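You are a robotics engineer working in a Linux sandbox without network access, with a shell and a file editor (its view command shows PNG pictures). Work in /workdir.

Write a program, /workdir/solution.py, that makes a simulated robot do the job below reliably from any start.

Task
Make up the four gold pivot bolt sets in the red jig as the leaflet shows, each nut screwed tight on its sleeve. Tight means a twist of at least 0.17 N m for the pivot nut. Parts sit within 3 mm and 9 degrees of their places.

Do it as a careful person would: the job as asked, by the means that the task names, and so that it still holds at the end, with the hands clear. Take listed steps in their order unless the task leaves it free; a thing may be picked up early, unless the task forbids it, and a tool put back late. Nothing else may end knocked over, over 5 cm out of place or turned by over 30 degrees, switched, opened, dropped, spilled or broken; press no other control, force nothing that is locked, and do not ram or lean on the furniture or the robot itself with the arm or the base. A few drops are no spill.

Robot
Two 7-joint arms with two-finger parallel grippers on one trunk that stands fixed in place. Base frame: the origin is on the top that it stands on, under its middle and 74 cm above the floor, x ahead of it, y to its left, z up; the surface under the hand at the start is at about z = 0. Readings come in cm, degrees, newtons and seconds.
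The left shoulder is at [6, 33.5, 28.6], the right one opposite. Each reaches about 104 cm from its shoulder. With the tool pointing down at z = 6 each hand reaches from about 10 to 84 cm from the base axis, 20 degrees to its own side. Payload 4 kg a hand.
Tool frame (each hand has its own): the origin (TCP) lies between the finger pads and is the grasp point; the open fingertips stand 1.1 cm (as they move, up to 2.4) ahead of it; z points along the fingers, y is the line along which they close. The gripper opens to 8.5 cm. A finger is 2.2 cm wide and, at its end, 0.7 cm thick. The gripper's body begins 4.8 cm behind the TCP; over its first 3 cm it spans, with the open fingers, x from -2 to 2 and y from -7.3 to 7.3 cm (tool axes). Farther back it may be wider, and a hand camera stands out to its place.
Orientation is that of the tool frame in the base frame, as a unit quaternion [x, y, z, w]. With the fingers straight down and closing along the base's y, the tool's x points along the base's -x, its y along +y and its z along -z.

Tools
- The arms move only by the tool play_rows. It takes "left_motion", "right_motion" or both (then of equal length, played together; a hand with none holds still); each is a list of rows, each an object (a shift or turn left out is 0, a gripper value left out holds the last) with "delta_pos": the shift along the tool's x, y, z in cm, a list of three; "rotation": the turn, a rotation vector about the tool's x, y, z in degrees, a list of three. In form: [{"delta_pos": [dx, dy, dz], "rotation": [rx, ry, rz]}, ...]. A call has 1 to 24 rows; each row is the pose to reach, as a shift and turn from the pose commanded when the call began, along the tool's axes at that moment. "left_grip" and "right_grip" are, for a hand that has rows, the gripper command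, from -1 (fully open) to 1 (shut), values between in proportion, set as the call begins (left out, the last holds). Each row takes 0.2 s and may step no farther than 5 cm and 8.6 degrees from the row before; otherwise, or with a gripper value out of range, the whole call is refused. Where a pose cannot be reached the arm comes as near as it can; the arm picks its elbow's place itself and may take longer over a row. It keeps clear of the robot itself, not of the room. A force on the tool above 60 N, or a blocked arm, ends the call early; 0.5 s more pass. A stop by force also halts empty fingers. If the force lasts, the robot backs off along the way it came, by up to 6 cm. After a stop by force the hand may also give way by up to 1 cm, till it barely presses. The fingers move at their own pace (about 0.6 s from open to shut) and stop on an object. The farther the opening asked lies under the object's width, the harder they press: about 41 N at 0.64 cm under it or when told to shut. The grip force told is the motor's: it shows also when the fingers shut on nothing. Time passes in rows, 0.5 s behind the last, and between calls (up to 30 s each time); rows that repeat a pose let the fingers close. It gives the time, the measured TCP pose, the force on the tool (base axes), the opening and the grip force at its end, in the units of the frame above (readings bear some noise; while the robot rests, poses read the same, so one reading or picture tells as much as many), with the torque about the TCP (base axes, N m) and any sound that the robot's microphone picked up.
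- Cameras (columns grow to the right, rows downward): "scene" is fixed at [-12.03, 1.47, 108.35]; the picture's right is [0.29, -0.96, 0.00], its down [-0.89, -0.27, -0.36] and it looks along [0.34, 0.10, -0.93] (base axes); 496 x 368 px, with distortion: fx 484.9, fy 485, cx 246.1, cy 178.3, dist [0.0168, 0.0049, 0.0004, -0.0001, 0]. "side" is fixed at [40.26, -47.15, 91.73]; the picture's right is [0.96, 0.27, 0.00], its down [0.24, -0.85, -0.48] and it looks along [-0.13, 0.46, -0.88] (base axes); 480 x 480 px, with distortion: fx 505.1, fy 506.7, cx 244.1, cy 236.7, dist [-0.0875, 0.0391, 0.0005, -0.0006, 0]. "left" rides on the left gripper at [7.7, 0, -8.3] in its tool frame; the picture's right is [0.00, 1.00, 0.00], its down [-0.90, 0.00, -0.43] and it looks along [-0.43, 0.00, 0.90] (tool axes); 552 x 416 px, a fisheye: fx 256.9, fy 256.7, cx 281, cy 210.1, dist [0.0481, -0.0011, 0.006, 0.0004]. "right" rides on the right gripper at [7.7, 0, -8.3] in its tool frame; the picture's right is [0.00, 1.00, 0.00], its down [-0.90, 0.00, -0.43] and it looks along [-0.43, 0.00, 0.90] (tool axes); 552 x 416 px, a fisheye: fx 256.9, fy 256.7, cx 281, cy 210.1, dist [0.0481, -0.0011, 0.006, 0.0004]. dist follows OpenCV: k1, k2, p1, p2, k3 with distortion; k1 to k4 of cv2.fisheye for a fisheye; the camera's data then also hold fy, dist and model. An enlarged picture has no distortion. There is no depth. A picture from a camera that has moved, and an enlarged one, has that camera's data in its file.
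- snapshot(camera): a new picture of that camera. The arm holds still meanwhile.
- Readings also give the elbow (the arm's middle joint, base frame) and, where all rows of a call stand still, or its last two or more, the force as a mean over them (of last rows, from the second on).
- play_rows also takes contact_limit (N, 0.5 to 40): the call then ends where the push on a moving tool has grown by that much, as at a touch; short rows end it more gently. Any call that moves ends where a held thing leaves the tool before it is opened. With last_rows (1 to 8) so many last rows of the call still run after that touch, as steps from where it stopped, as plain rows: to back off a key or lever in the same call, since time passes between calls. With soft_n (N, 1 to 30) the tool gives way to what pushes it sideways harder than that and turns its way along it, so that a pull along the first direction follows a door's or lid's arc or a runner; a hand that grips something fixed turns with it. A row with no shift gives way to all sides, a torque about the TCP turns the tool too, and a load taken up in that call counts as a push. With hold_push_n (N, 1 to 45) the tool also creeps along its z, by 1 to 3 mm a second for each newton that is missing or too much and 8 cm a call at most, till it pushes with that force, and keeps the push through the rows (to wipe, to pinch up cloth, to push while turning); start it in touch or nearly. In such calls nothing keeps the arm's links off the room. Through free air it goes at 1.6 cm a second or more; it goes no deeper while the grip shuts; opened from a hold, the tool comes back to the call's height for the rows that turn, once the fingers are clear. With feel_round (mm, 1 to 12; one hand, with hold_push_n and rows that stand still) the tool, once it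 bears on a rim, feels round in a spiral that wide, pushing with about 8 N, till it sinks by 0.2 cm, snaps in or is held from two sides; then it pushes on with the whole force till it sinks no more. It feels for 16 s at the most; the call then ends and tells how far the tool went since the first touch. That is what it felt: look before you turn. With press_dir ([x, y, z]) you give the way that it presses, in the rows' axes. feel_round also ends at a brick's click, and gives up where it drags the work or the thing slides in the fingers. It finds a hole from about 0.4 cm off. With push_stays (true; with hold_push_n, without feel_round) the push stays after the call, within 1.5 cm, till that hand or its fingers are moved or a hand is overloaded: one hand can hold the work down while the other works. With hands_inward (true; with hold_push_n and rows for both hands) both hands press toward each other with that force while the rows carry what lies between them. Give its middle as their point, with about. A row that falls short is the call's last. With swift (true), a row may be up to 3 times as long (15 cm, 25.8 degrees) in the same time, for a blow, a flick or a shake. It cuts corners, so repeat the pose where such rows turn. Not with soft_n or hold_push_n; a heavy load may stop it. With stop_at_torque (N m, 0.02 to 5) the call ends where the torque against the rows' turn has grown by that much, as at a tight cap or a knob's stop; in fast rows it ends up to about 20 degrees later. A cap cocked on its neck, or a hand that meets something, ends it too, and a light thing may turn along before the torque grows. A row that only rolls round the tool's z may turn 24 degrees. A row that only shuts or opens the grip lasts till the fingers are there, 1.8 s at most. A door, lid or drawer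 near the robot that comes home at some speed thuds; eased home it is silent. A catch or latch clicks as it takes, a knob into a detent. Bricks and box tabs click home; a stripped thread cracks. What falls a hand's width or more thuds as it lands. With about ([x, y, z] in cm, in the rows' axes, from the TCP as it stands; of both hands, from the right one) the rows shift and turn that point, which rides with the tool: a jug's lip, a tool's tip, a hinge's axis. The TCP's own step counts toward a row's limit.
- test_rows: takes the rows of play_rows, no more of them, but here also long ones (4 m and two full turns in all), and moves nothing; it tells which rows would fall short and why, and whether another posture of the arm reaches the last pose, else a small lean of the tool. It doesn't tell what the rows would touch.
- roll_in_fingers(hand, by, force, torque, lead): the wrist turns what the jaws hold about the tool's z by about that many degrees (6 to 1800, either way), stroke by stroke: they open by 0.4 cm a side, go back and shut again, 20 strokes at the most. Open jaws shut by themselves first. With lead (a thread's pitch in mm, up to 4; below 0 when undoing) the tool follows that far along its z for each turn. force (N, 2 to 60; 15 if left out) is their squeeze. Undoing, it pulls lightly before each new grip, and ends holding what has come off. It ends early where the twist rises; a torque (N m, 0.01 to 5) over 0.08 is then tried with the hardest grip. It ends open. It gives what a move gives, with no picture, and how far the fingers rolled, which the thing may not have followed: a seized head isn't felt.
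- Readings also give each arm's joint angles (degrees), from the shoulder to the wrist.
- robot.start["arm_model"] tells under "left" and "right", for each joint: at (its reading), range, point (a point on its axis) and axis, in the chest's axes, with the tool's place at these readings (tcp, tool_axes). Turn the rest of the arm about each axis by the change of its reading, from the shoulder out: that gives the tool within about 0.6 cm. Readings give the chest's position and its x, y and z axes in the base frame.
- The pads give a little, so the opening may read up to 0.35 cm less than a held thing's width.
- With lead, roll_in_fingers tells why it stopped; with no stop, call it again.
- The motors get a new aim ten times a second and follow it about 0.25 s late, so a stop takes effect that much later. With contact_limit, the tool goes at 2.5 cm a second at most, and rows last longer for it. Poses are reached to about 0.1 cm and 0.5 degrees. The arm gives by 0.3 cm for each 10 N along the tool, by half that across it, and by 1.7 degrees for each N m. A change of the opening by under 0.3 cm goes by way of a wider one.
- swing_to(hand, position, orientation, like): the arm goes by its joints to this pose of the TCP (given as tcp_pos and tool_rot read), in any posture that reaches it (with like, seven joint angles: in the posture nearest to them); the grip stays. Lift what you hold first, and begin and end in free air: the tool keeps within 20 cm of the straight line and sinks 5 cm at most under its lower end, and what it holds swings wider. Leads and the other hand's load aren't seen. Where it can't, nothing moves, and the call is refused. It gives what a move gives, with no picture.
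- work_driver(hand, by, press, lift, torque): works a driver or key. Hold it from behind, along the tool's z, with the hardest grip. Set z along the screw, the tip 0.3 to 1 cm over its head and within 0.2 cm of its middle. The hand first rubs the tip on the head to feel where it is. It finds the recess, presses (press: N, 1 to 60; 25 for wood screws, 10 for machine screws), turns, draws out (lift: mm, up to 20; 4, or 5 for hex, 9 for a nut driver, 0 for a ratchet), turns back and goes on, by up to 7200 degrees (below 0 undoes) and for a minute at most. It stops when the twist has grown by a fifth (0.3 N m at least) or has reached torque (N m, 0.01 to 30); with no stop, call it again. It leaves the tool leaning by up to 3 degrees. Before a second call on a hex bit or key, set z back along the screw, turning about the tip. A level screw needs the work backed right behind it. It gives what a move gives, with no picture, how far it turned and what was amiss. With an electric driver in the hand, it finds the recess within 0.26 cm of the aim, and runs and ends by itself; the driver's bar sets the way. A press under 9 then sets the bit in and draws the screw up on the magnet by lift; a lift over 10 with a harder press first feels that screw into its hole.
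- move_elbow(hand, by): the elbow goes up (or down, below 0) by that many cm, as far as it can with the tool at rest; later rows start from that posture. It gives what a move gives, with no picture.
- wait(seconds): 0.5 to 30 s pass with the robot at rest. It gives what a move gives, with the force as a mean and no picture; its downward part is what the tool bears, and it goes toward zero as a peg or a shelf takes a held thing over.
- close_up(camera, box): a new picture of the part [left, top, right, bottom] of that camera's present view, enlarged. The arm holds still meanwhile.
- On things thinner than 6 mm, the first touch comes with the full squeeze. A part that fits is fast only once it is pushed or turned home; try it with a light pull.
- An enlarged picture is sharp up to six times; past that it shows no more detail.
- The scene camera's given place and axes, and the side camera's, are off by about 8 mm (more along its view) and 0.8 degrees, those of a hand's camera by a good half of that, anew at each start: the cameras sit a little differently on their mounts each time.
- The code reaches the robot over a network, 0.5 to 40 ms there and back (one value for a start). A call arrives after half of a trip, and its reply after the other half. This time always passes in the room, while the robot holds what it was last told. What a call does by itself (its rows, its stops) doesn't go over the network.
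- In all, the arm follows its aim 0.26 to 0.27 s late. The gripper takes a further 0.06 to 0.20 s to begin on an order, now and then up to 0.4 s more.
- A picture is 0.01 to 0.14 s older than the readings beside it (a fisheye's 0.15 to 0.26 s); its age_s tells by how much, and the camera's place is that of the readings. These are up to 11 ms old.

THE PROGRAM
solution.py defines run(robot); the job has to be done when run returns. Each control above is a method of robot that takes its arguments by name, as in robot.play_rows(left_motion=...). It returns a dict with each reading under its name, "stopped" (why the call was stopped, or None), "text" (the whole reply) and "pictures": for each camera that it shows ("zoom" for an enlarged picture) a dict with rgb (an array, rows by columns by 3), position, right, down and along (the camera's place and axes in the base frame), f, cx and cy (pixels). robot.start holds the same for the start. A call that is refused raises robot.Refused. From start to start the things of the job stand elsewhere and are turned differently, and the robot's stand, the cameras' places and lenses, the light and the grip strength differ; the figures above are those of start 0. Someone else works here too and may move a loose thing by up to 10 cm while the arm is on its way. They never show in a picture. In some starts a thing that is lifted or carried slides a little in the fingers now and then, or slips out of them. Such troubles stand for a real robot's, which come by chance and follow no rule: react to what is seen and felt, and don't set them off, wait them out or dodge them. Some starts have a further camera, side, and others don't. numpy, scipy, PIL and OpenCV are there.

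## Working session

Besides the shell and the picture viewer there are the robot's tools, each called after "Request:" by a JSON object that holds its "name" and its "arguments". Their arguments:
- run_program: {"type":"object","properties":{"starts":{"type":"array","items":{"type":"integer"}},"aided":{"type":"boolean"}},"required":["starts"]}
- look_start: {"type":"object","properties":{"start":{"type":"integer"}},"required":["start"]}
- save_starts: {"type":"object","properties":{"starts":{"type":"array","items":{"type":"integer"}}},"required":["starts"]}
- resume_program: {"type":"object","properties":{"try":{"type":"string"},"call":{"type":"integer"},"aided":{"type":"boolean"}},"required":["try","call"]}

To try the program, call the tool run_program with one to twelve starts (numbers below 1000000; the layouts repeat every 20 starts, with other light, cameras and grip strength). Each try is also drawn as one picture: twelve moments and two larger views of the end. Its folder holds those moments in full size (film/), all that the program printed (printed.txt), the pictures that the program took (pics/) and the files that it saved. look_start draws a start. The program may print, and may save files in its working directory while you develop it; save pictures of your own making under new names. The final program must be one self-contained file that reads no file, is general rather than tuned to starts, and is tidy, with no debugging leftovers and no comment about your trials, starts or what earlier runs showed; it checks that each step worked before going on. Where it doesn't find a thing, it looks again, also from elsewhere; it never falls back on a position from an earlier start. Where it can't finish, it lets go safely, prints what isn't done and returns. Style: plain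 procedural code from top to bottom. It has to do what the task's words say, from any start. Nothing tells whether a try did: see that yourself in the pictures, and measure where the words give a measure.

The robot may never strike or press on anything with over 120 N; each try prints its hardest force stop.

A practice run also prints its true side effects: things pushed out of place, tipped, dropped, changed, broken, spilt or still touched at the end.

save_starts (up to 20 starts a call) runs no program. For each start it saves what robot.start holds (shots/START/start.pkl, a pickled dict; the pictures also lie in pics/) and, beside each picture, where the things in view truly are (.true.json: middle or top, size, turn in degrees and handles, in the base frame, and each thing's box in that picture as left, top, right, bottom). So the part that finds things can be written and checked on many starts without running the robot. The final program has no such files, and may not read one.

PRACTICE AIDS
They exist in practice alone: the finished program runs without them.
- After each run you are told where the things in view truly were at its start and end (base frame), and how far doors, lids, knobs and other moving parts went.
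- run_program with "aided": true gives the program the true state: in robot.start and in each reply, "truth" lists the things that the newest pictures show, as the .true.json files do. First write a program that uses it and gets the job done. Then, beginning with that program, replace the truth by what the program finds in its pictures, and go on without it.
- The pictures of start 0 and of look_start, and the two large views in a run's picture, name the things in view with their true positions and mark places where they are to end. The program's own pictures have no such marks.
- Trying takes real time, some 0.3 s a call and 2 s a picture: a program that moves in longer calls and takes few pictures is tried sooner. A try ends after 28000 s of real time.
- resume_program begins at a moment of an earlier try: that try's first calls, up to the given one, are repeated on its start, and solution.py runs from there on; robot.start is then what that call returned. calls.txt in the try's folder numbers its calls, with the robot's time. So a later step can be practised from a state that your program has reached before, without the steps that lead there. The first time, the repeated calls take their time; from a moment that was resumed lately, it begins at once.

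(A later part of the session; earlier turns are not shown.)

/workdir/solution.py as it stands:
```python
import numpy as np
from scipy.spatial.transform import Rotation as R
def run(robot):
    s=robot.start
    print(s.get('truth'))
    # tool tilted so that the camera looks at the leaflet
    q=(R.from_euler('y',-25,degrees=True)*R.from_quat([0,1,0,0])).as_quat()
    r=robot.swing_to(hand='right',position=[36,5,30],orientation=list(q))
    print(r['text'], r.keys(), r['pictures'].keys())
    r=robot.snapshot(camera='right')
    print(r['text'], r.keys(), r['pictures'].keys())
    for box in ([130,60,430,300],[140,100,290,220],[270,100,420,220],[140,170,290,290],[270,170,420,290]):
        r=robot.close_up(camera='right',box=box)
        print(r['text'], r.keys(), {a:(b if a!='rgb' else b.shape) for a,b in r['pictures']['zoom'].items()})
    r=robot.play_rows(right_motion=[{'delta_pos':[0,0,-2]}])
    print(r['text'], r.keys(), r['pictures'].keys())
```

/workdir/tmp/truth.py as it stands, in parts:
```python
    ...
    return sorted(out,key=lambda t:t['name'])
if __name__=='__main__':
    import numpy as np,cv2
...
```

Request:
{"name": "run_program", "arguments": {"starts": [0], "aided": true}}

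```text
start 0: the program ran to its end; ended at 3 s after 8 calls; force stops 0; side effects: none; picture: runs/002_start0/film.png
truly, at the start (base frame, cm): long pivot bolt middle [25.8, 35.0, 4.5], turned 147.0 degrees; pivot washer middle [30.3, -14.0, 2.8], turned -99.0 degrees; black sleeve middle [33.2, 31.3, 3.2], turned -73.0 degrees; short pivot bolt middle [34.3, 15.2, 3.3], turned -52.0 degrees; pivot washer middle [29.4, -19.3, 2.8], turned -99.0 degrees; white sleeve middle [6.7, -11.6, 1.9], turned 88.0 degrees; short pivot bolt middle [14.8, 28.1, 3.3], turned -132.0 degrees; pivot washer middle [28.6, -24.7, 2.8], turned -99.0 degrees; white sleeve middle [47.2, -27.8, 1.9], turned -70.0 degrees; long pivot bolt middle [24.9, 41.2, 4.5], turned -46.0 degrees; pivot washer middle [27.7, -30.0, 2.8], turned -99.0 degrees; black sleeve middle [41.4, 13.6, 3.2], turned 107.0 degrees; pivot nut middle [15.1, -9.6, 0.7], turned -172.0 degrees; pivot nut middle [39.2, -17.4, 0.7], turned 51.0 degrees; pivot nut middle [18.2, 0.2, 0.7], turned -165.0 degrees; pivot nut middle [8.5, -23.6, 0.7], turned -29.0 degrees
truly, at the end (base frame, cm): long pivot bolt middle [25.8, 35.0, 4.5], turned 147.0 degrees; pivot washer middle [30.3, -14.0, 2.8], turned -99.0 degrees; black sleeve middle [33.2, 31.3, 3.2], turned -73.0 degrees; short pivot bolt middle [34.3, 15.2, 3.3], turned -52.0 degrees; pivot washer middle [29.4, -19.3, 2.8], turned -99.0 degrees; white sleeve middle [6.7, -11.6, 1.9], turned 88.0 degrees; short pivot bolt middle [14.8, 28.1, 3.3], turned -132.0 degrees; pivot washer middle [28.6, -24.7, 2.8], turned -99.0 degrees; white sleeve middle [47.2, -27.8, 1.9], turned -70.0 degrees; long pivot bolt middle [24.9, 41.2, 4.5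], turned -46.0 degrees; pivot washer middle [27.7, -30.0, 2.8], turned -99.0 degrees; black sleeve middle [41.4, 13.6, 3.2], turned 107.0 degrees; pivot nut middle [15.1, -9.6, 0.7], turned -172.0 degrees; pivot nut middle [39.2, -17.4, 0.7], turned 51.0 degrees; pivot nut middle [18.2, 0.2, 0.7], turned -165.0 degrees; pivot nut middle [8.5, -23.6, 0.7], turned -29.0 degrees
': 462.6, 'age_s': 0.211, 'rgb': (552, 552, 3)}
3.19 times; it has an f, cx and cy of its own dict_keys(['stopped', 'text', '3.19 times; it has an f, cx and cy of its own', 'truth', 'pictures']) {'position': array([25.52,  5.12, 34.4 ]), 'right': array([ 0.0024,  1.    , -0.0017]), 'down': array([ 6.379e-01, -1.000e-04,  7.701e-01]), 'along': array([ 0.7701, -0.0028, -0.6379]), 'f': 820.7, 'cx': 36.7, 'cy': 462.8, 'age_s': 0.197, 'rgb': (552, 552, 3)}
3.27 times; it has an f, cx and cy of its own dict_keys(['stopped', 'text', '3.27 times; it has an f, cx and cy of its own', 'truth', 'pictures']) {'position': array([25.52,  5.12, 34.4 ]), 'right': array([ 0.0024,  1.    , -0.0017]), 'down': array([ 6.379e-01, -1.000e-04,  7.701e-01]), 'along': array([ 0.7701, -0.0029, -0.6379]), 'f': 841.1, 'cx': 521.6, 'cy': 200.3, 'age_s': 0.217, 'rgb': (552, 552, 3)}
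3.29 times; it has an f, cx and cy of its own dict_keys(['stopped', 'text', '3.29 times; it has an f, cx and cy of its own', 'truth', 'pictures']) {'position': array([25.53,  5.12, 34.4 ]), 'right': array([ 0.0024,  1.    , -0.0017]), 'down': array([ 6.38e-01, -2.00e-04,  7.70e-01]), 'along': array([ 0.77  , -0.0029, -0.6379]), 'f': 844.2, 'cx': 37.0, 'cy': 200.2, 'age_s': 0.204, 'rgb': (552, 552, 3)}
time: 3.1
left_tcp_pos: [43.63, 53.66, 34.28]
left_tool_rot: [0.0, 1.0, 0.0, 0.0]
left_wrist_force: [0.0, -0.7, 0.2]
left_wrist_torque: [0.02, 0.03, -0.01]
left_gripper_width: 8.5
left_grip_force: 0.1
left_joint angles: [-1.3, 17.9, 39.1, 81.8, -11.2, 84.3, -139.8]
left_elbow: [19.17, 33.95, 68.41]
right_tcp_pos: [35.1, 5.02, 31.85]
right_tool_rot: [0.001, 0.976, 0.001, 0.216]
right_wrist_force: [-0.1, -0.5, -0.3]
right_wrist_torque: [0.01, 0.02, 0.0]
right_gripper_width: 8.5
right_grip_force: 0.0
right_joint angles: [70.6, 15.4, 4.9, 91.7, 23.8, 64.4, 105.2]
right_elbow: [10.61, -22.6, 69.08]
right joints allow a turn about the tool's z of: [330.0, -70.0]
chest position: [-0.0, 0.01, 28.58]
chest axes: [[1.0, 0.0, 0.0], [0.0, 1.0, 0.0], [0.0, 0.0, 1.0]] dict_keys(['stopped', 'text', 'time', 'left_tcp_pos', 'left_tool_rot', 'left_wrist_force', 'left_wrist_torque', 'left_gripper_width', 'left_grip_force', 'left_joint angles', 'left_elbow', 'right_tcp_pos', 'right_tool_rot', 'right_wrist_force', 'right_wrist_torque', 'right_gripper_width', 'right_grip_force', 'right_joint angles', 'right_elbow', "right joints allow a turn about the tool's z of", 'chest position', 'chest axes', 'truth', 'pictures']) dict_keys([])
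```

```bash
cd /workdir; ls -R runs; cat runs/002_start0/calls.txt; python3 -c "
from PIL import Image
import glob
fs=sorted(glob.glob('runs/002_start0/pics/*.png'))
print(fs)
fs=[f for f in fs if '000_' not in f]
M=Image.new('RGB',(552*3,552*2))
for i,f in enumerate(fs[:6]): M.paste(Image.open(f).rotate(180),(552*(i%3),552*(i//3)))
M.save('tmp/a.png')
"
```

```text
runs:
002_start0

runs/002_start0:
calls.txt
film
film.png
pics
printed.txt
solution.py

runs/002_start0/film:
00_0s.png
01_0s.png
02_0s.png
03_0s.png
04_0s.png
05_0s.png
06_3s.png
07_3s.png
08_3s.png
09_3s.png
10_3s.png
11_3s.png

runs/002_start0/pics:
000_left.json
000_left.png
000_right.json
000_right.png
000_scene.json
000_scene.png
000_side.json
000_side.png
002_right.json
002_right.png
003_zoom.json
003_zoom.png
004_zoom.json
004_zoom.png
005_zoom.json
005_zoom.png
006_zoom.json
006_zoom.png
007_zoom.json
007_zoom.png
1 2.2 s swing_to
2 2.2 s snapshot
3 2.2 s close_up
4 2.3 s close_up
5 2.3 s close_up
6 2.3 s close_up
7 2.3 s close_up
8 3.1 s play_rows
['runs/002_start0/pics/000_left.png', 'runs/002_start0/pics/000_right.png', 'runs/002_start0/pics/000_scene.png', 'runs/002_start0/pics/000_side.png', 'runs/002_start0/pics/002_right.png', 'runs/002_start0/pics/003_zoom.png', 'runs/002_start0/pics/004_zoom.png', 'runs/002_start0/pics/005_zoom.png', 'runs/002_start0/pics/006_zoom.png', 'runs/002_start0/pics/007_zoom.png']
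```

View /workdir/tmp/a.png

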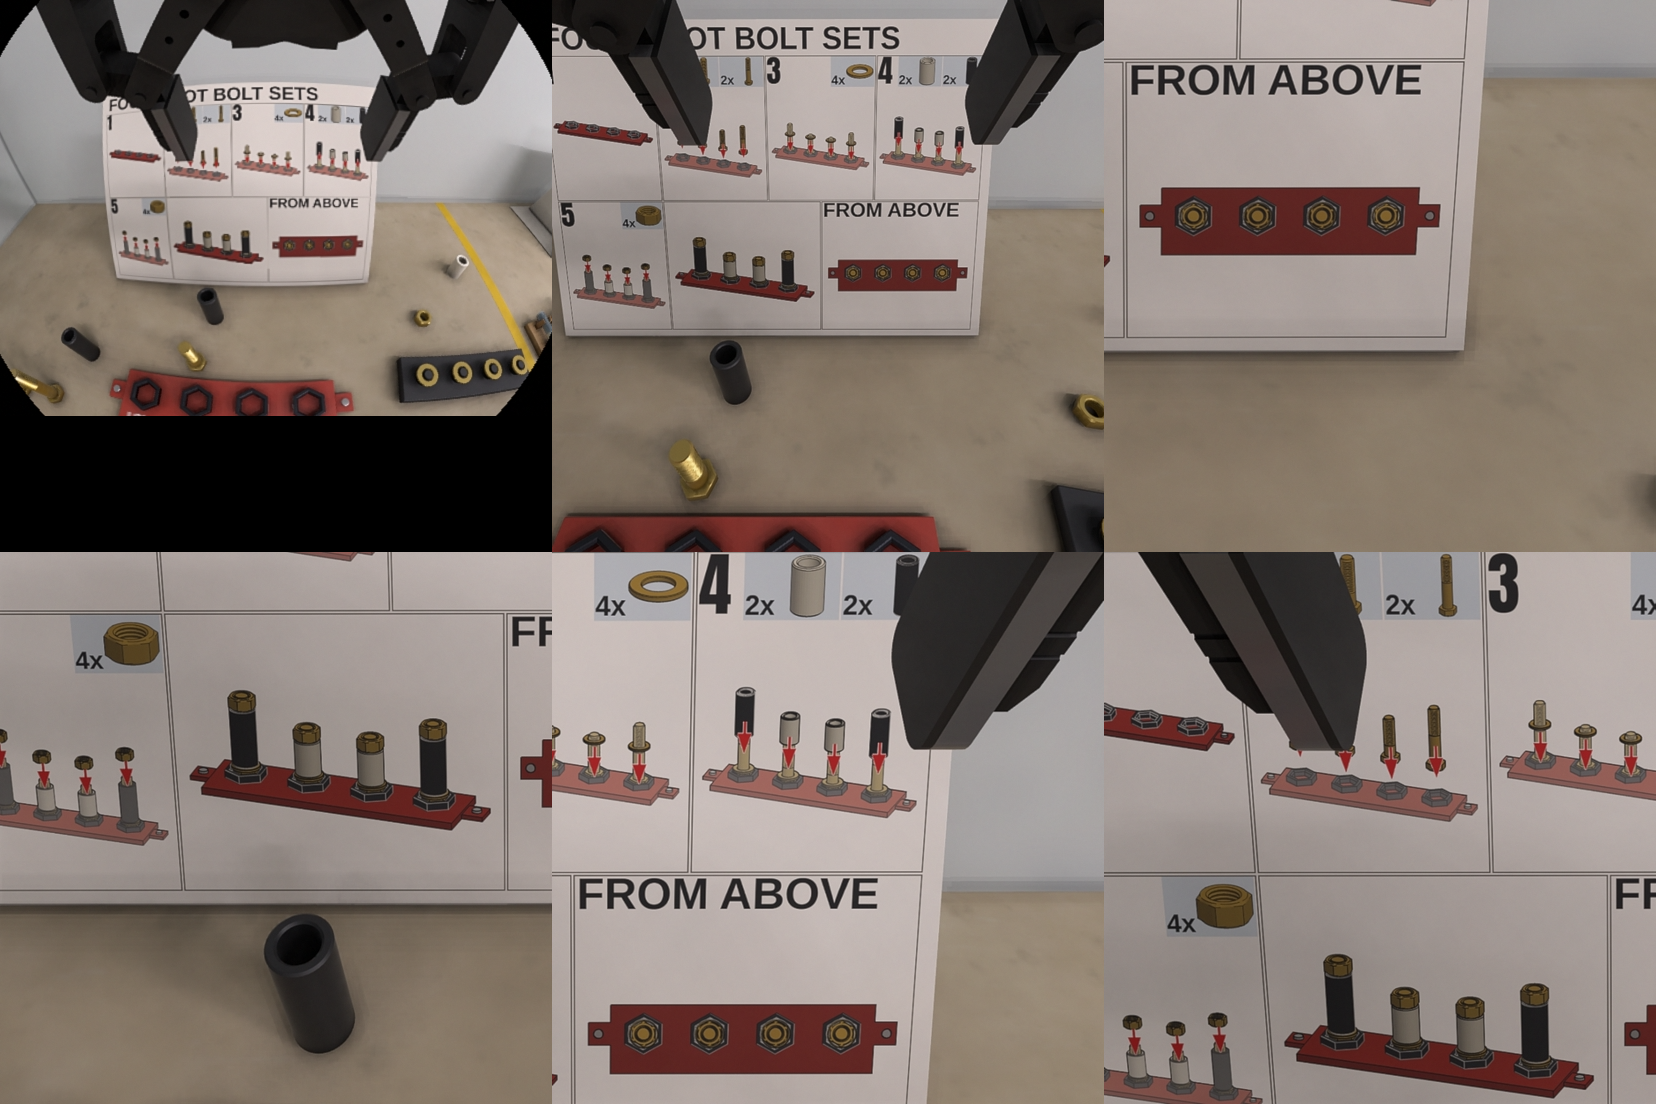

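```bash
cd /workdir; mkdir -p dev; cat > dev/base.py <<'E'
import pickle, time
import numpy as np, cv2
from scipy.spatial.transform import Rotation as Rot
LOG=open('log.txt','w')
def log(*a):
    print(*a,file=LOG,flush=True)
S={}
def note(r):
    for k,v in r.items():
        if k!='pictures': S[k]=v
    return r
def pose(h):
    return np.array(S[h+'_tcp_pos'],float),Rot.from_quat(S[h+'_tool_rot']).as_matrix()
def down(yaw,pitch=0):
    return (Rot.from_euler('z',yaw,degrees=True)*Rot.from_quat([0,1,0,0])*Rot.from_euler('y',pitch,degrees=True)).as_matrix()
def rows_to(h,p,R,step=4.5,turn=8.0):
    p0,R0=pose(h)
    d=R0.T@(np.array(p,float)-p0); w=Rot.from_matrix(R0.T@R).as_rotvec(degrees=True)
    n=max(1,int(np.ceil(max(np.linalg.norm(d)/step,np.linalg.norm(w)/turn))))
    return [{'delta_pos':list(map(float,d*i/n)),'rotation':list(map(float,w*i/n))} for i in range(1,n+1)]
def brief(h,r):
    extra=[l for l in r['text'].split('\n') if not l.startswith(('left_','right_','chest','time'))]
    log('  t',r.get('time'),h,r.get(h+'_tcp_pos'),r.get(h+'_tool_rot'),'F',r.get(h+'_wrist_force'),'T',r.get(h+'_wrist_torque'),'w',r.get(h+'_gripper_width'),'g',r.get(h+'_grip_force'),'stopped',r['stopped'],extra)
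def go(robot,h,p,R=None,grip=None,step=4.5,hold=0,**kw):
    if R is None: R=pose(h)[1]
    while True:
        rows=rows_to(h,p,R,step)
        a={h+'_motion':(rows+[rows[-1]]*hold)[:24]}
        if grip is not None: a[h+'_grip']=grip
        r=note(robot.play_rows(**a,**kw))
        log('go',np.round(p,2),kw); brief(h,r)
        if len(rows)<=24 or r['stopped']: return r
def gripw(w): return float(np.clip(1-2*w/8.5,-1,1))
def grip(robot,h,w):
    r=note(robot.play_rows(**{h+'_motion':[{}],h+'_grip':gripw(w)})); log('grip',w); brief(h,r); return r
SH=[]
def keep(h,r,key,tag):
    pic=dict(r['pictures'][key]); pic['tag']=tag; pic['hand']=h
    if h in('left','right'): pic['tcp']=pose(h); pic['width']=S[h+'_gripper_width']
    pic['truth']=r.get('truth')
    SH.append(pic); return pic
def snap(robot,h,tag=''):
    return keep(h,robot.snapshot(camera=h),h,tag)
def zoom(robot,h,box,tag=''):
    return keep(h,robot.close_up(camera=h,box=[float(b) for b in box]),'zoom',tag)
def dump():
    for i in range(0,len(SH),35): pickle.dump(SH[i:i+35],open(f'shots{i//35}.pkl','wb'))
E
cat > dev/e1.py <<'E'
def run(robot):
    note(robot.start)
    h='right'
    def over(xy,yaw,z,pitch=0):
        R=down(yaw,pitch); c=R@np.array([7.7,0,-8.3])
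        d=R[:,2]
        cam=np.array([xy[0],xy[1],0])-d/abs(d[2])*z
        go(robot,h,cam-c,R)
    J=(27,9)
    for yaw,z,pit in [(0,30,0),(0,22,0),(-50,24,0),(-100,24,0),(-150,26,0),(0,24,20),(0,26,-15),(40,24,0)]:
        over(J,yaw,z,pit); log(S['right_joint angles'])
        snap(robot,h,'jig'); zoom(robot,h,[191,4,371,184],'jig')
    for xy,tag in [((34.3,15.2),'sb'),((18.2,0.2),'nut'),((30.3,-14),'washer'),((47.2,-27.8),'ws')]:
        over(xy,0,22); zoom(robot,h,[241,54,321,134],tag)
        go(robot,h,[xy[0],xy[1],12],down(0)); zoom(robot,h,[231,150,331,250],tag)
    dump()
E
cat dev/base.py dev/e1.py > solution.py
```

```text
(no output)
```

Request:
{"name": "run_program", "arguments": {"starts": [0], "aided": true}}

```text
start 0: the program ran to its end; ended at 28 s after 40 calls; force stops 0; side effects: none; picture: runs/003_start0/film.png
truly, at the start (base frame, cm): long pivot bolt middle [25.8, 35.0, 4.5], turned 147.0 degrees; pivot washer middle [30.3, -14.0, 2.8], turned -99.0 degrees; black sleeve middle [33.2, 31.3, 3.2], turned -73.0 degrees; short pivot bolt middle [34.3, 15.2, 3.3], turned -52.0 degrees; pivot washer middle [29.4, -19.3, 2.8], turned -99.0 degrees; white sleeve middle [6.7, -11.6, 1.9], turned 88.0 degrees; short pivot bolt middle [14.8, 28.1, 3.3], turned -132.0 degrees; pivot washer middle [28.6, -24.7, 2.8], turned -99.0 degrees; white sleeve middle [47.2, -27.8, 1.9], turned -70.0 degrees; long pivot bolt middle [24.9, 41.2, 4.5], turned -46.0 degrees; pivot washer middle [27.7, -30.0, 2.8], turned -99.0 degrees; black sleeve middle [41.4, 13.6, 3.2], turned 107.0 degrees; pivot nut middle [15.1, -9.6, 0.7], turned -172.0 degrees; pivot nut middle [39.2, -17.4, 0.7], turned 51.0 degrees; pivot nut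 middle [18.2, 0.2, 0.7], turned -165.0 degrees; pivot nut middle [8.5, -23.6, 0.7], turned -29.0 degrees
truly, at the end (base frame, cm): long pivot bolt middle [25.8, 35.0, 4.5], turned 147.0 degrees; pivot washer middle [30.3, -14.0, 2.8], turned -99.0 degrees; black sleeve middle [33.2, 31.3, 3.2], turned -73.0 degrees; short pivot bolt middle [34.3, 15.2, 3.3], turned -52.0 degrees; pivot washer middle [29.4, -19.3, 2.8], turned -99.0 degrees; white sleeve middle [6.7, -11.6, 1.9], turned 88.0 degrees; short pivot bolt middle [14.8, 28.1, 3.3], turned -132.0 degrees; pivot washer middle [28.6, -24.7, 2.8], turned -99.0 degrees; white sleeve middle [47.2, -27.8, 1.9], turned -70.0 degrees; long pivot bolt middle [24.9, 41.2, 4.5], turned -46.0 degrees; pivot washer middle [27.7, -30.0, 2.8], turned -99.0 degrees; black sleeve middle [41.4, 13.6, 3.2], turned 107.0 degrees; pivot nut middle [15.1, -9.6, 0.7], turned -172.0 degrees; pivot nut middle [39.2, -17.4, 0.7], turned 51.0 degrees; pivot nut middle [18.2, 0.2, 0.7], turned -165.0 degrees; pivot nut middle [8.5, -23.6, 0.7], turned -29.0 degrees
```

```bash
cd /workdir; ls runs/003_start0; cut -c1-150 runs/003_start0/log.txt | head -30; cat > dev/mont.py <<'E'
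import sys,pickle,glob,numpy as np,cv2
def load(run):
    out=[]
    for f in sorted(glob.glob(f'/workdir/runs/{run}*/shots*.pkl'),key=lambda s:(len(s),s)): out+=pickle.load(open(f,'rb'))
    return out
def mont(ims,cols=4,size=480,name='/workdir/tmp/a.png',tags=None):
    rows=(len(ims)+cols-1)//cols
    hh=max(int(im.shape[0]*size/max(im.shape[:2]))+1 for im in ims)
    M=np.zeros((rows*hh,cols*size,3),np.uint8)
    for i,im in enumerate(ims):
        if im.ndim==2: im=np.dstack([im]*3)
        k=size/max(im.shape[:2]); im=cv2.resize(im,(int(im.shape[1]*k),int(im.shape[0]*k)),interpolation=cv2.INTER_AREA if k<1 else cv2.INTER_CUBIC)
        im=np.ascontiguousarray(im)
        if tags: cv2.putText(im,str(tags[i]),(3,14),0,.5,(0,255,0),1)
        M[i//cols*hh:i//cols*hh+im.shape[0],i%cols*size:i%cols*size+im.shape[1]]=im
    cv2.imwrite(name,M[...,::-1])
if __name__=='__main__':
    P=load(sys.argv[1]); idx=list(eval(sys.argv[2]))
    mont([P[i]['rgb'] for i in idx],int(sys.argv[3]),int(sys.argv[4]),tags=[f"{i} {P[i]['tag']}" for i in idx])
E
python3 dev/mont.py 003 "[2,3,5,11,16,17,18,19,20,21,22,23]" 4 480
```

```text
calls.txt
film
film.png
log.txt
pics
printed.txt
shots0.pkl
solution.py
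go [34.7  9.  21.7] {}
  t 1.2 right [34.8, 9.04, 21.75] [0.0, 1.0, -0.002, 0.0] F [-0.1, -0.1, -0.1] T [0.0, 0.03, 0.01] w 8.5 g 0.1 stopped None ["right joints allow a tur
[56.4, 31.3, 1.4, 80.8, -0.7, 68.0, 125.1]
go [34.7  9.  13.7] {}
  t 2.3 right [34.62, 9.06, 13.7] [0.0, 1.0, 0.0, 0.0] F [-0.2, -0.4, -0.2] T [0.0, 0.02, 0.0] w 8.5 g 0.0 stopped None ["right joints allow a turn ab
[57.1, 36.4, 2.4, 88.1, -1.7, 55.6, 125.8]
go [31.95  3.1  15.7 ] {}
  t 4.2 right [31.98, 2.98, 15.61] [0.423, 0.906, 0.005, -0.001] F [0.0, 0.3, 0.2] T [0.0, -0.01, 0.01] w 8.5 g 0.0 stopped None ["right joints allow 
[64.7, 27.6, 15.5, 101.1, -9.3, 52.0, 84.6]
go [25.66  1.42 15.7 ] {}
  t 6.2 right [25.58, 1.44, 15.73] [0.767, 0.642, -0.002, 0.0] F [0.0, 0.0, 0.2] T [-0.05, 0.02, 0.03] w 8.5 g 0.1 stopped None ["right joints allow a
[81.1, 23.8, 28.4, 109.6, -14.6, 50.4, 34.7]
go [20.33  5.15 17.7 ] {}
  t 8.2 right [20.39, 5.14, 17.71] [0.966, 0.259, -0.001, 0.0] F [0.6, 0.1, 0.1] T [0.0, 0.0, 0.04] w 8.5 g 0.0 stopped None ["right joints allow a tu
[98.7, 25.2, 41.1, 106.2, -19.8, 56.0, -19.0]
go [40.13  9.   13.57] {}
  t 12.7 right [40.11, 9.07, 13.63] [-0.001, 0.985, -0.003, -0.171] F [0.6, -0.1, -0.3] T [-0.03, -0.04, 0.02] w 8.5 g 0.0 stopped None ["right joints
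[42.4, 50.7, -2.0, 62.8, -11.9, 81.3, 139.6]
go [29.62  9.   19.98] {}
  t 14.3 right [29.6, 8.87, 19.98] [0.002, 0.991, 0.001, 0.131] F [0.6, -0.3, 0.0] T [0.04, -0.02, 0.02] w 8.5 g 0.0 stopped None ["right joints allow
[77.1, 25.4, 11.0, 97.1, 11.5, 52.6, 105.8]
go [32.9  13.95 15.7 ] {}
  t 16.0 right [32.83, 14.01, 15.66] [-0.344, 0.939, 0.002, -0.004] F [-0.3, -0.6, 0.1] T [0.02, 0.0, 0.0] w 8.5 g 0.1 stopped None ["right joints all
[56.4, 39.2, -6.1, 78.9, 3.9, 62.3, 157.3]
go [42.  15.2 13.7] {}
  t 17.9 right [41.98, 15.29, 13.83] [0.001, 1.0, 0.0, 0.003] F [-0.9, 0.2, -0.8] T [0.02, 0.02, 0.0] w 8.5 g 0.0 stopped None ["right joints allow a 
go [34.3 15.2 12. ] {}
  t 18.8 right [34.46, 15.03, 12.1] [-0.001, 1.0, 0.0, 0.004] F [-0.1, 0.0, 0.5] T [0.01, 0.05, 0.01] w 8.5 g 0.1 stopped None ["right joints allow a 
go [25.9  0.2 13.7] {}
  t 20.3 right [25.82, 0.32, 13.78] [-0.001, 1.0, 0.0, -0.002] F [0.5, 0.6, -0.3] T [-0.02, 0.02, -0.01] w 8.5 g 0.0 stopped None ["right joints allow
```

View /workdir/tmp/a.png

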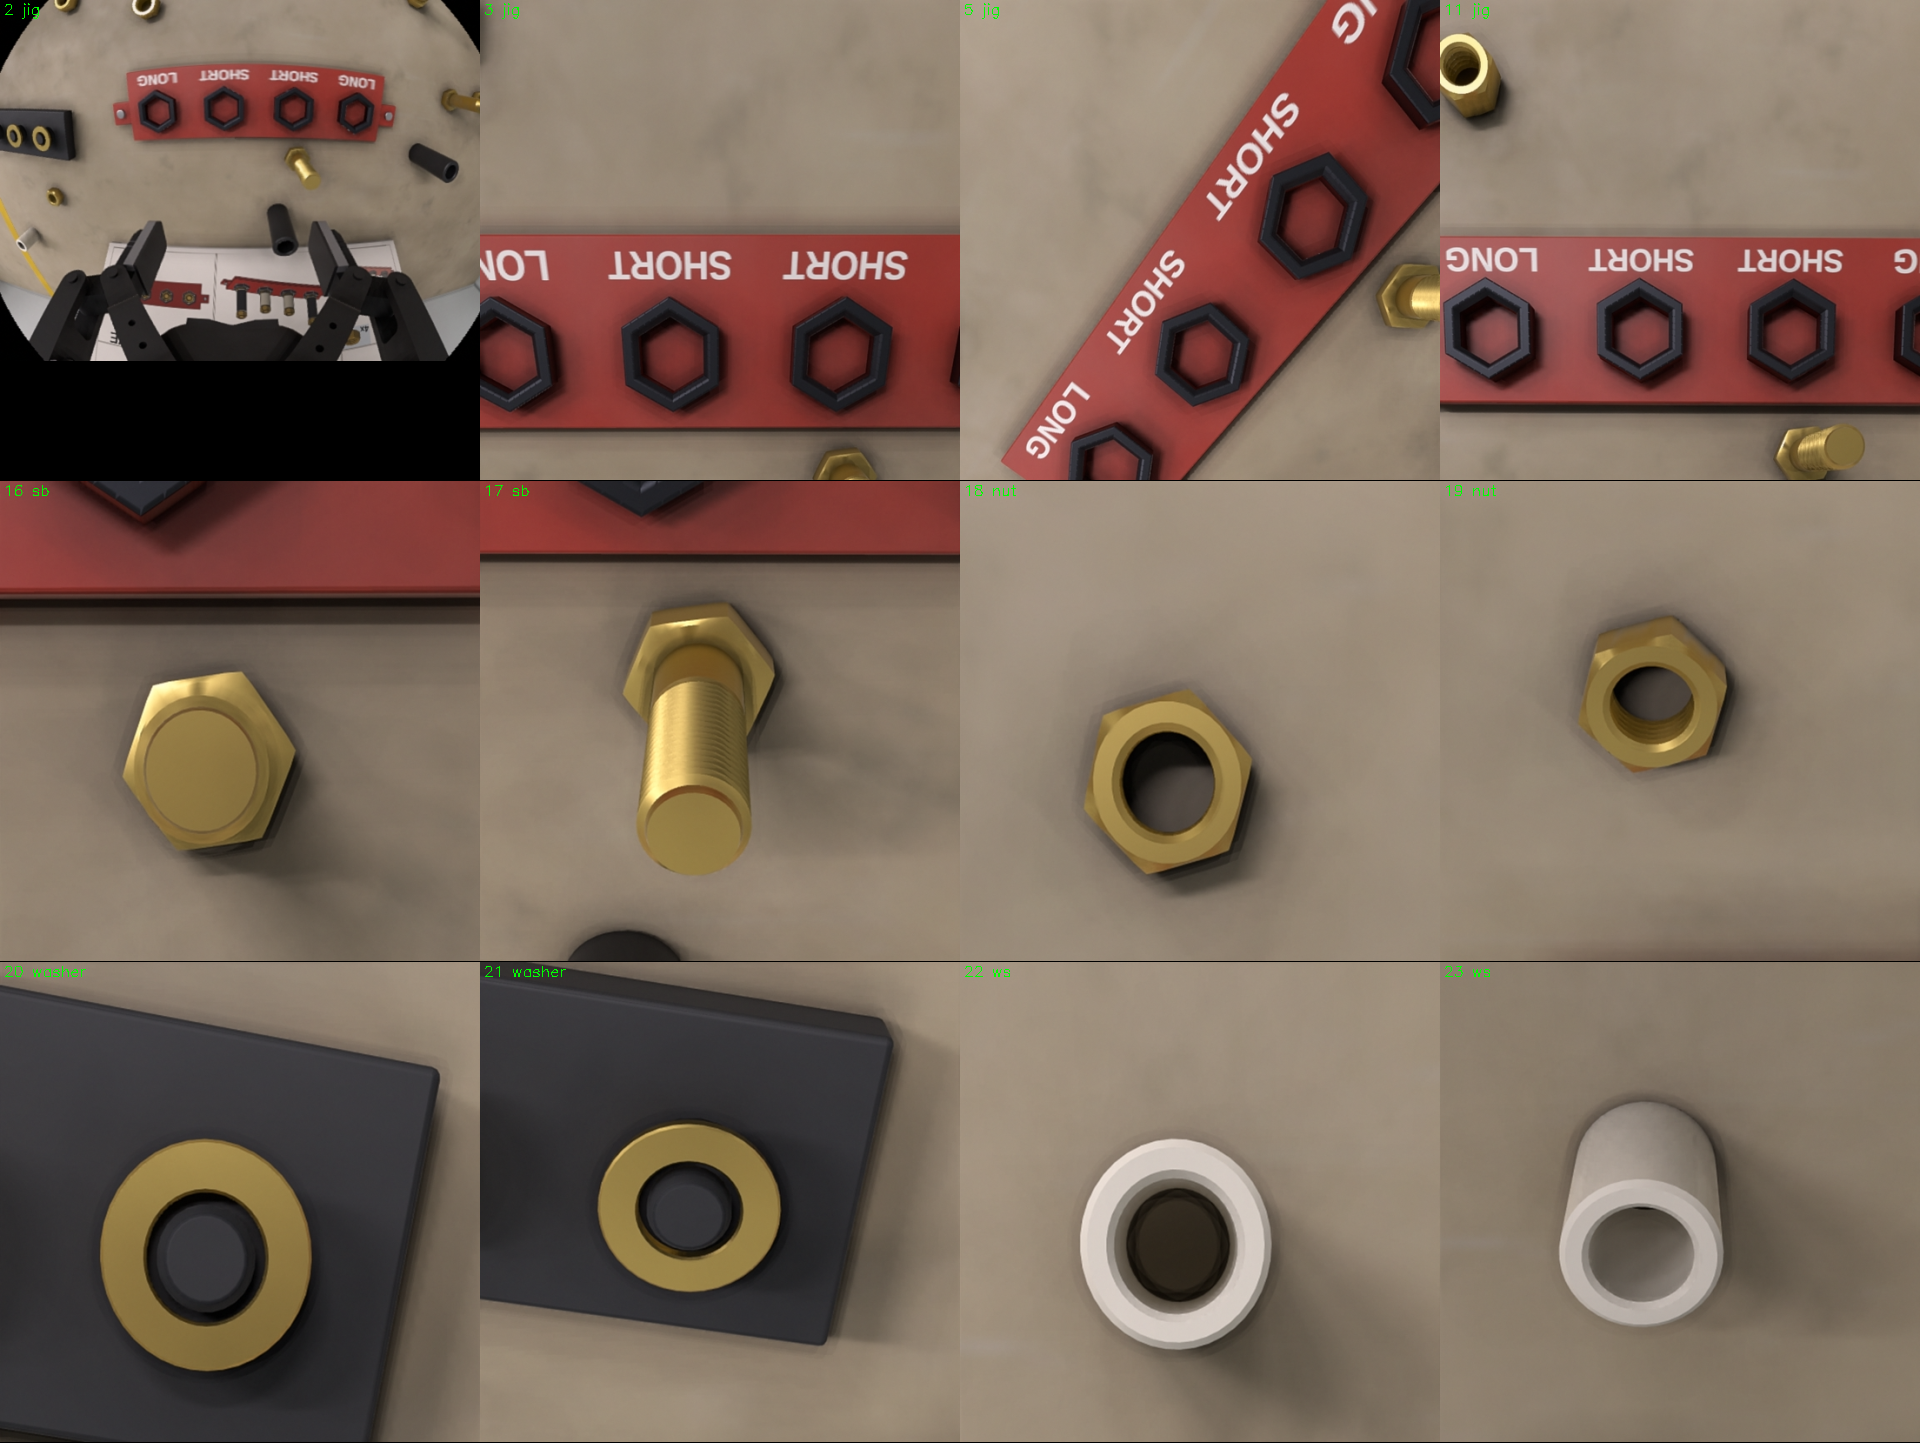

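```bash
cd /workdir; cat > dev/ba.py <<'E'
import sys; sys.path.insert(0,'/workdir/dev')
from mont import *
from scipy.spatial.transform import Rotation as Rot
from scipy.optimize import least_squares
P=load('003')
Z=[p for p in P[:16] if 'dist' not in p]
for p in P[:6]:
    C=np.array([p['right'],p['down'],p['along']]).T; t,R=p['tcp']
    print(p['f'],p['cx'],p['cy'],R.T@(p['position']-t),(R.T@C).round(4).ravel())
def cam(p,x):
    C=np.array([p['right'],p['down'],p['along']]).T
    return p['position']+C@x[:3], C@Rot.from_rotvec(x[3:6],degrees=True).as_matrix()
def proj(p,x,X):
    c,C=cam(p,x); q=(X-c)@C
    return q[...,:2]/q[...,2:]*p['f']+[p['cx'],p['cy']]
def back(p,x,uv,z):
    c,C=cam(p,x); d=np.c_[(uv-[p['cx'],p['cy']])/p['f'],np.ones(len(uv))]@C.T
    return c+d*((z-c[2])/d[:,2])[:,None]
res=.03
gx,gy=np.meshgrid(np.arange(36,22,-res),np.arange(26,-8,-res),indexing='ij')
def ortho(p,x,z):
    uv=proj(p,x,np.dstack([gx,gy,gx*0+z])).astype(np.float32)
    return cv2.remap(p['rgb'],uv[...,0],uv[...,1],cv2.INTER_CUBIC),uv
x=np.zeros(6); z=.8
for it in range(3):
    O=[ortho(p,x,z) for p in Z]
    G=[o[0][...,1].astype(np.float32) for o in O]
    pairs=[]
    for a in range(len(Z)):
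        im=O[a][0].astype(float); red=(im[...,0]>1.8*im[...,1])&(im[...,0]>60)
        redf=cv2.blur(red.astype(np.float32),(61,61))
        m=((redf>.55)&(im[...,2]>170)).astype(np.uint8)
        pts=cv2.goodFeaturesToTrack(G[a],14,.1,40,mask=m)
        for b in range(a+1,len(Z)):
            for u,v in pts[:,0].astype(int):
                r=70 if it==0 else 8; hw,hh=(60,18) if it==0 else (25,18)
                if u-hw-r<0 or v-hh-r<0: continue
                T=G[a][v-hh:v+hh+1,u-hw:u+hw+1]; W=G[b][v-hh-r:v+hh+r+1,u-hw-r:u+hw+r+1]
                if T.min()==0: continue
                c=cv2.matchTemplate(W,T,cv2.TM_CCOEFF_NORMED); j,i=np.unravel_index(c.argmax(),c.shape)
                if c.max()<(.8 if it==0 else .95) or not(0<i<c.shape[1]-1 and 0<j<c.shape[0]-1): continue
                di=.5*(c[j,i-1]-c[j,i+1])/(c[j,i-1]-2*c[j,i]+c[j,i+1]); dj=.5*(c[j-1,i]-c[j+1,i])/(c[j-1,i]-2*c[j,i]+c[j+1,i])
                Xa=np.array([gx[v,u],gy[v,u],z]); Xb=Xa-res*np.array([j+dj-r,i+di-r,0])
                pairs.append((a,b,proj(Z[a],x,Xa),proj(Z[b],x,Xb)))
    def f(v):
        return np.concatenate([(back(Z[a],v,ua[None],v[6])-back(Z[b],v,ub[None],v[6]))[0,:2] for a,b,ua,ub in pairs])
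    s=least_squares(f,np.r_[x,z],loss='soft_l1',f_scale=.02); x,z=s.x[:6],s.x[6]
    print(len(pairs),s.x.round(3),np.abs(s.fun).mean())
np.save('tmp/cal0.npy',s.x)
O=[ortho(p,x,z)[0] for p in Z]
cv2.imwrite('tmp/a.png',np.vstack([O[0],O[1],O[5]])[...,::-1])
E
python3 dev/ba.py
```

```text
256.9 281.0 210.1 [ 7.7         0.01643973 -8.39013288] [-6.000e-04 -9.022e-01 -4.312e-01  1.000e+00 -1.500e-03  1.800e-03
 -2.300e-03 -4.312e-01  9.022e-01]
592.3 275.8 612.2 [ 7.70000000e+00  6.43981424e-03 -8.39009288e+00] [-6.000e-04 -9.023e-01 -4.311e-01  1.000e+00 -1.500e-03  2.000e-03
 -2.500e-03 -4.311e-01  9.023e-01]
256.9 281.0 210.1 [ 7.67 -0.02 -8.39] [-5.000e-04 -9.026e-01 -4.305e-01  1.000e+00 -7.000e-04  2.000e-04
 -5.000e-04 -4.305e-01  9.026e-01]
592.3 275.8 612.2 [ 7.66 -0.03 -8.39] [-5.000e-04 -9.026e-01 -4.306e-01  1.000e+00 -6.000e-04  4.000e-04
 -6.000e-04 -4.306e-01  9.026e-01]
256.9 281.0 210.1 [ 7.71517643  0.04424681 -8.38344767] [-1.800e-03 -9.021e-01 -4.316e-01  1.000e+00 -1.900e-03  0.000e+00
 -9.000e-04 -4.315e-01  9.021e-01]
592.3 275.8 612.2 [ 7.71517643  0.04424681 -8.38344767] [-1.700e-03 -9.021e-01 -4.316e-01  1.000e+00 -1.800e-03  0.000e+00
 -9.000e-04 -4.315e-01  9.021e-01]
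193 [  0.89    0.176  -0.744   0.988   4.012 -10.766   1.461] 0.06498317635330185
193 [  0.915   0.21   -0.807   0.996   3.916 -10.677   1.478] 0.062217545451279326
188 [  0.78    0.049  -0.416   1.017   4.133 -10.485   1.449] 0.0632028993863871
```

View /workdir/tmp/a.png

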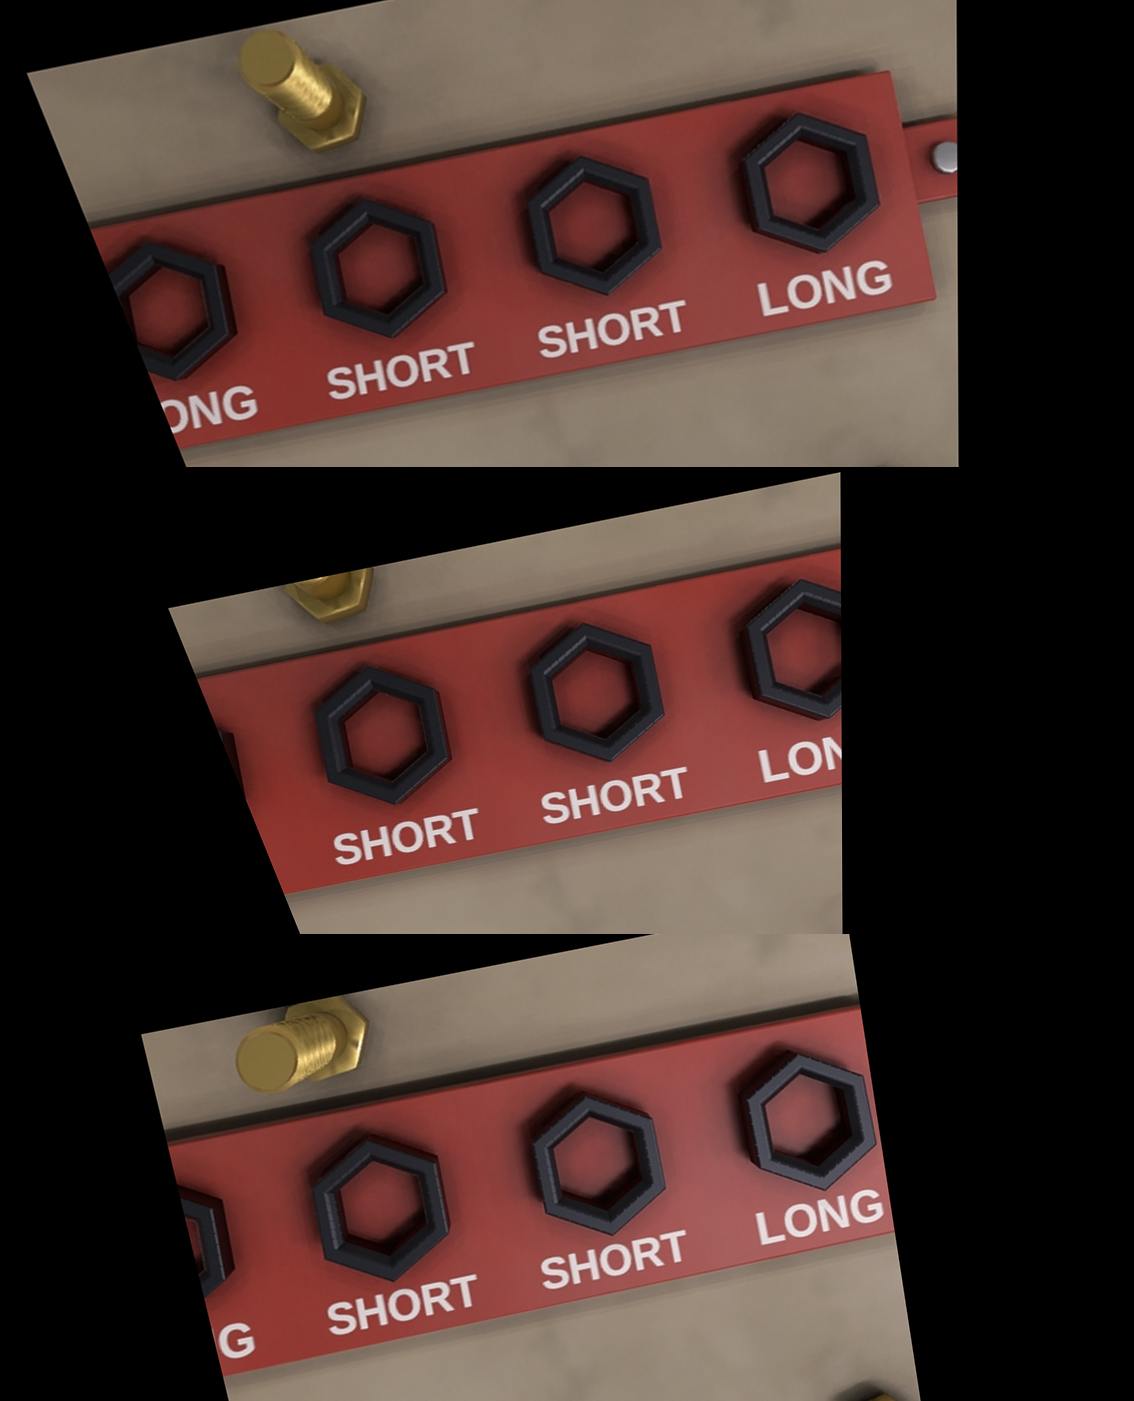

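```bash
cd /workdir; cat > dev/e2.py <<'E'
def fish(pic,X):
    C=np.array([pic['right'],pic['down'],pic['along']]).T
    q=(np.array(X,float)-pic['position'])@C
    r=np.hypot(q[...,0],q[...,1]); th=np.arctan2(r,q[...,2]); k=pic['dist']
    td=th*(1+k[0]*th**2+k[1]*th**4+k[2]*th**6+k[3]*th**8)
    return q[...,:2]*(td/np.maximum(r,1e-9))[...,None]*[pic['f'],pic['fy']]+[pic['cx'],pic['cy']]
def aim(robot,h,X,half,tag):
    p=dict(robot.start['pictures'][h]); t,R=pose(h)
    p['position']=t+R@[7.7,0,-8.35]; p['right']=R@[0,1,0]; p['down']=R@[-.9025,0,-.4308]; p['along']=R@[-.4308,0,.9025]
    u,v=fish(p,X); u=np.clip(u,half,552-half); v=np.clip(v,half,416-half)
    return zoom(robot,h,[u-half,v-half,u+half,v+half],tag)
def run(robot):
    note(robot.start)
    J=np.array([28,7.5,.8])
    for h,sg in (('right',1),('left',-1)):
        for dx,dy,yaw,z,pit in [(-6,0,0,28,0),(-6,7,0,22,0),(-6,-7,0,22,0),(-12,0,0,22,0),(0,0,0,22,0),(-3,4,-50,24,0),(0,6,-100,24,0),(4,4,-150,26,0),(0,-1,-90,21,0),(-3,0,0,24,20),(-9,0,0,26,-15),(-4,-3,30,24,0)]:
            R=down(yaw*sg,pit); p=np.array([J[0]+dx,J[1]+dy*sg,z])-R@[7.7,0,-8.3]
            go(robot,h,p,R)
            for k in range(2):
                r=note(robot.wait(seconds=.5)); brief(h,r)
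            aim(robot,h,J,115,'jig')
        go(robot,h,[36,-40*sg,35],down(0))
    dump()
E
cat dev/base.py dev/e2.py > solution.py
```

```text
(no output)
```

Request:
{"name": "run_program", "arguments": {"starts": [0], "aided": true}}

```text
start 0: the program ran to its end; ended at 95 s after 98 calls; force stops 0; side effects: none; picture: runs/004_start0/film.png
truly, at the start (base frame, cm): long pivot bolt middle [25.8, 35.0, 4.5], turned 147.0 degrees; pivot washer middle [30.3, -14.0, 2.8], turned -99.0 degrees; black sleeve middle [33.2, 31.3, 3.2], turned -73.0 degrees; short pivot bolt middle [34.3, 15.2, 3.3], turned -52.0 degrees; pivot washer middle [29.4, -19.3, 2.8], turned -99.0 degrees; white sleeve middle [6.7, -11.6, 1.9], turned 88.0 degrees; short pivot bolt middle [14.8, 28.1, 3.3], turned -132.0 degrees; pivot washer middle [28.6, -24.7, 2.8], turned -99.0 degrees; white sleeve middle [47.2, -27.8, 1.9], turned -70.0 degrees; long pivot bolt middle [24.9, 41.2, 4.5], turned -46.0 degrees; pivot washer middle [27.7, -30.0, 2.8], turned -99.0 degrees; black sleeve middle [41.4, 13.6, 3.2], turned 107.0 degrees; pivot nut middle [15.1, -9.6, 0.7], turned -172.0 degrees; pivot nut middle [39.2, -17.4, 0.7], turned 51.0 degrees; pivot nut middle [18.2, 0.2, 0.7], turned -165.0 degrees; pivot nut middle [8.5, -23.6, 0.7], turned -29.0 degrees
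truly, at the end (base frame, cm): long pivot bolt middle [25.8, 35.0, 4.5], turned 147.0 degrees; pivot washer middle [30.3, -14.0, 2.8], turned -99.0 degrees; black sleeve middle [33.2, 31.3, 3.2], turned -73.0 degrees; short pivot bolt middle [34.3, 15.2, 3.3], turned -52.0 degrees; pivot washer middle [29.4, -19.3, 2.8], turned -99.0 degrees; white sleeve middle [6.7, -11.6, 1.9], turned 88.0 degrees; short pivot bolt middle [14.8, 28.1, 3.3], turned -132.0 degrees; pivot washer middle [28.6, -24.7, 2.8], turned -99.0 degrees; white sleeve middle [47.2, -27.8, 1.9], turned -70.0 degrees; long pivot bolt middle [24.9, 41.2, 4.5], turned -46.0 degrees; pivot washer middle [27.7, -30.0, 2.8], turned -99.0 degrees; black sleeve middle [41.4, 13.6, 3.2], turned 107.0 degrees; pivot nut middle [15.1, -9.6, 0.7], turned -172.0 degrees; pivot nut middle [39.2, -17.4, 0.7], turned 51.0 degrees; pivot nut middle [18.2, 0.2, 0.7], turned -165.0 degrees; pivot nut middle [8.5, -23.6, 0.7], turned -29.0 degrees
```

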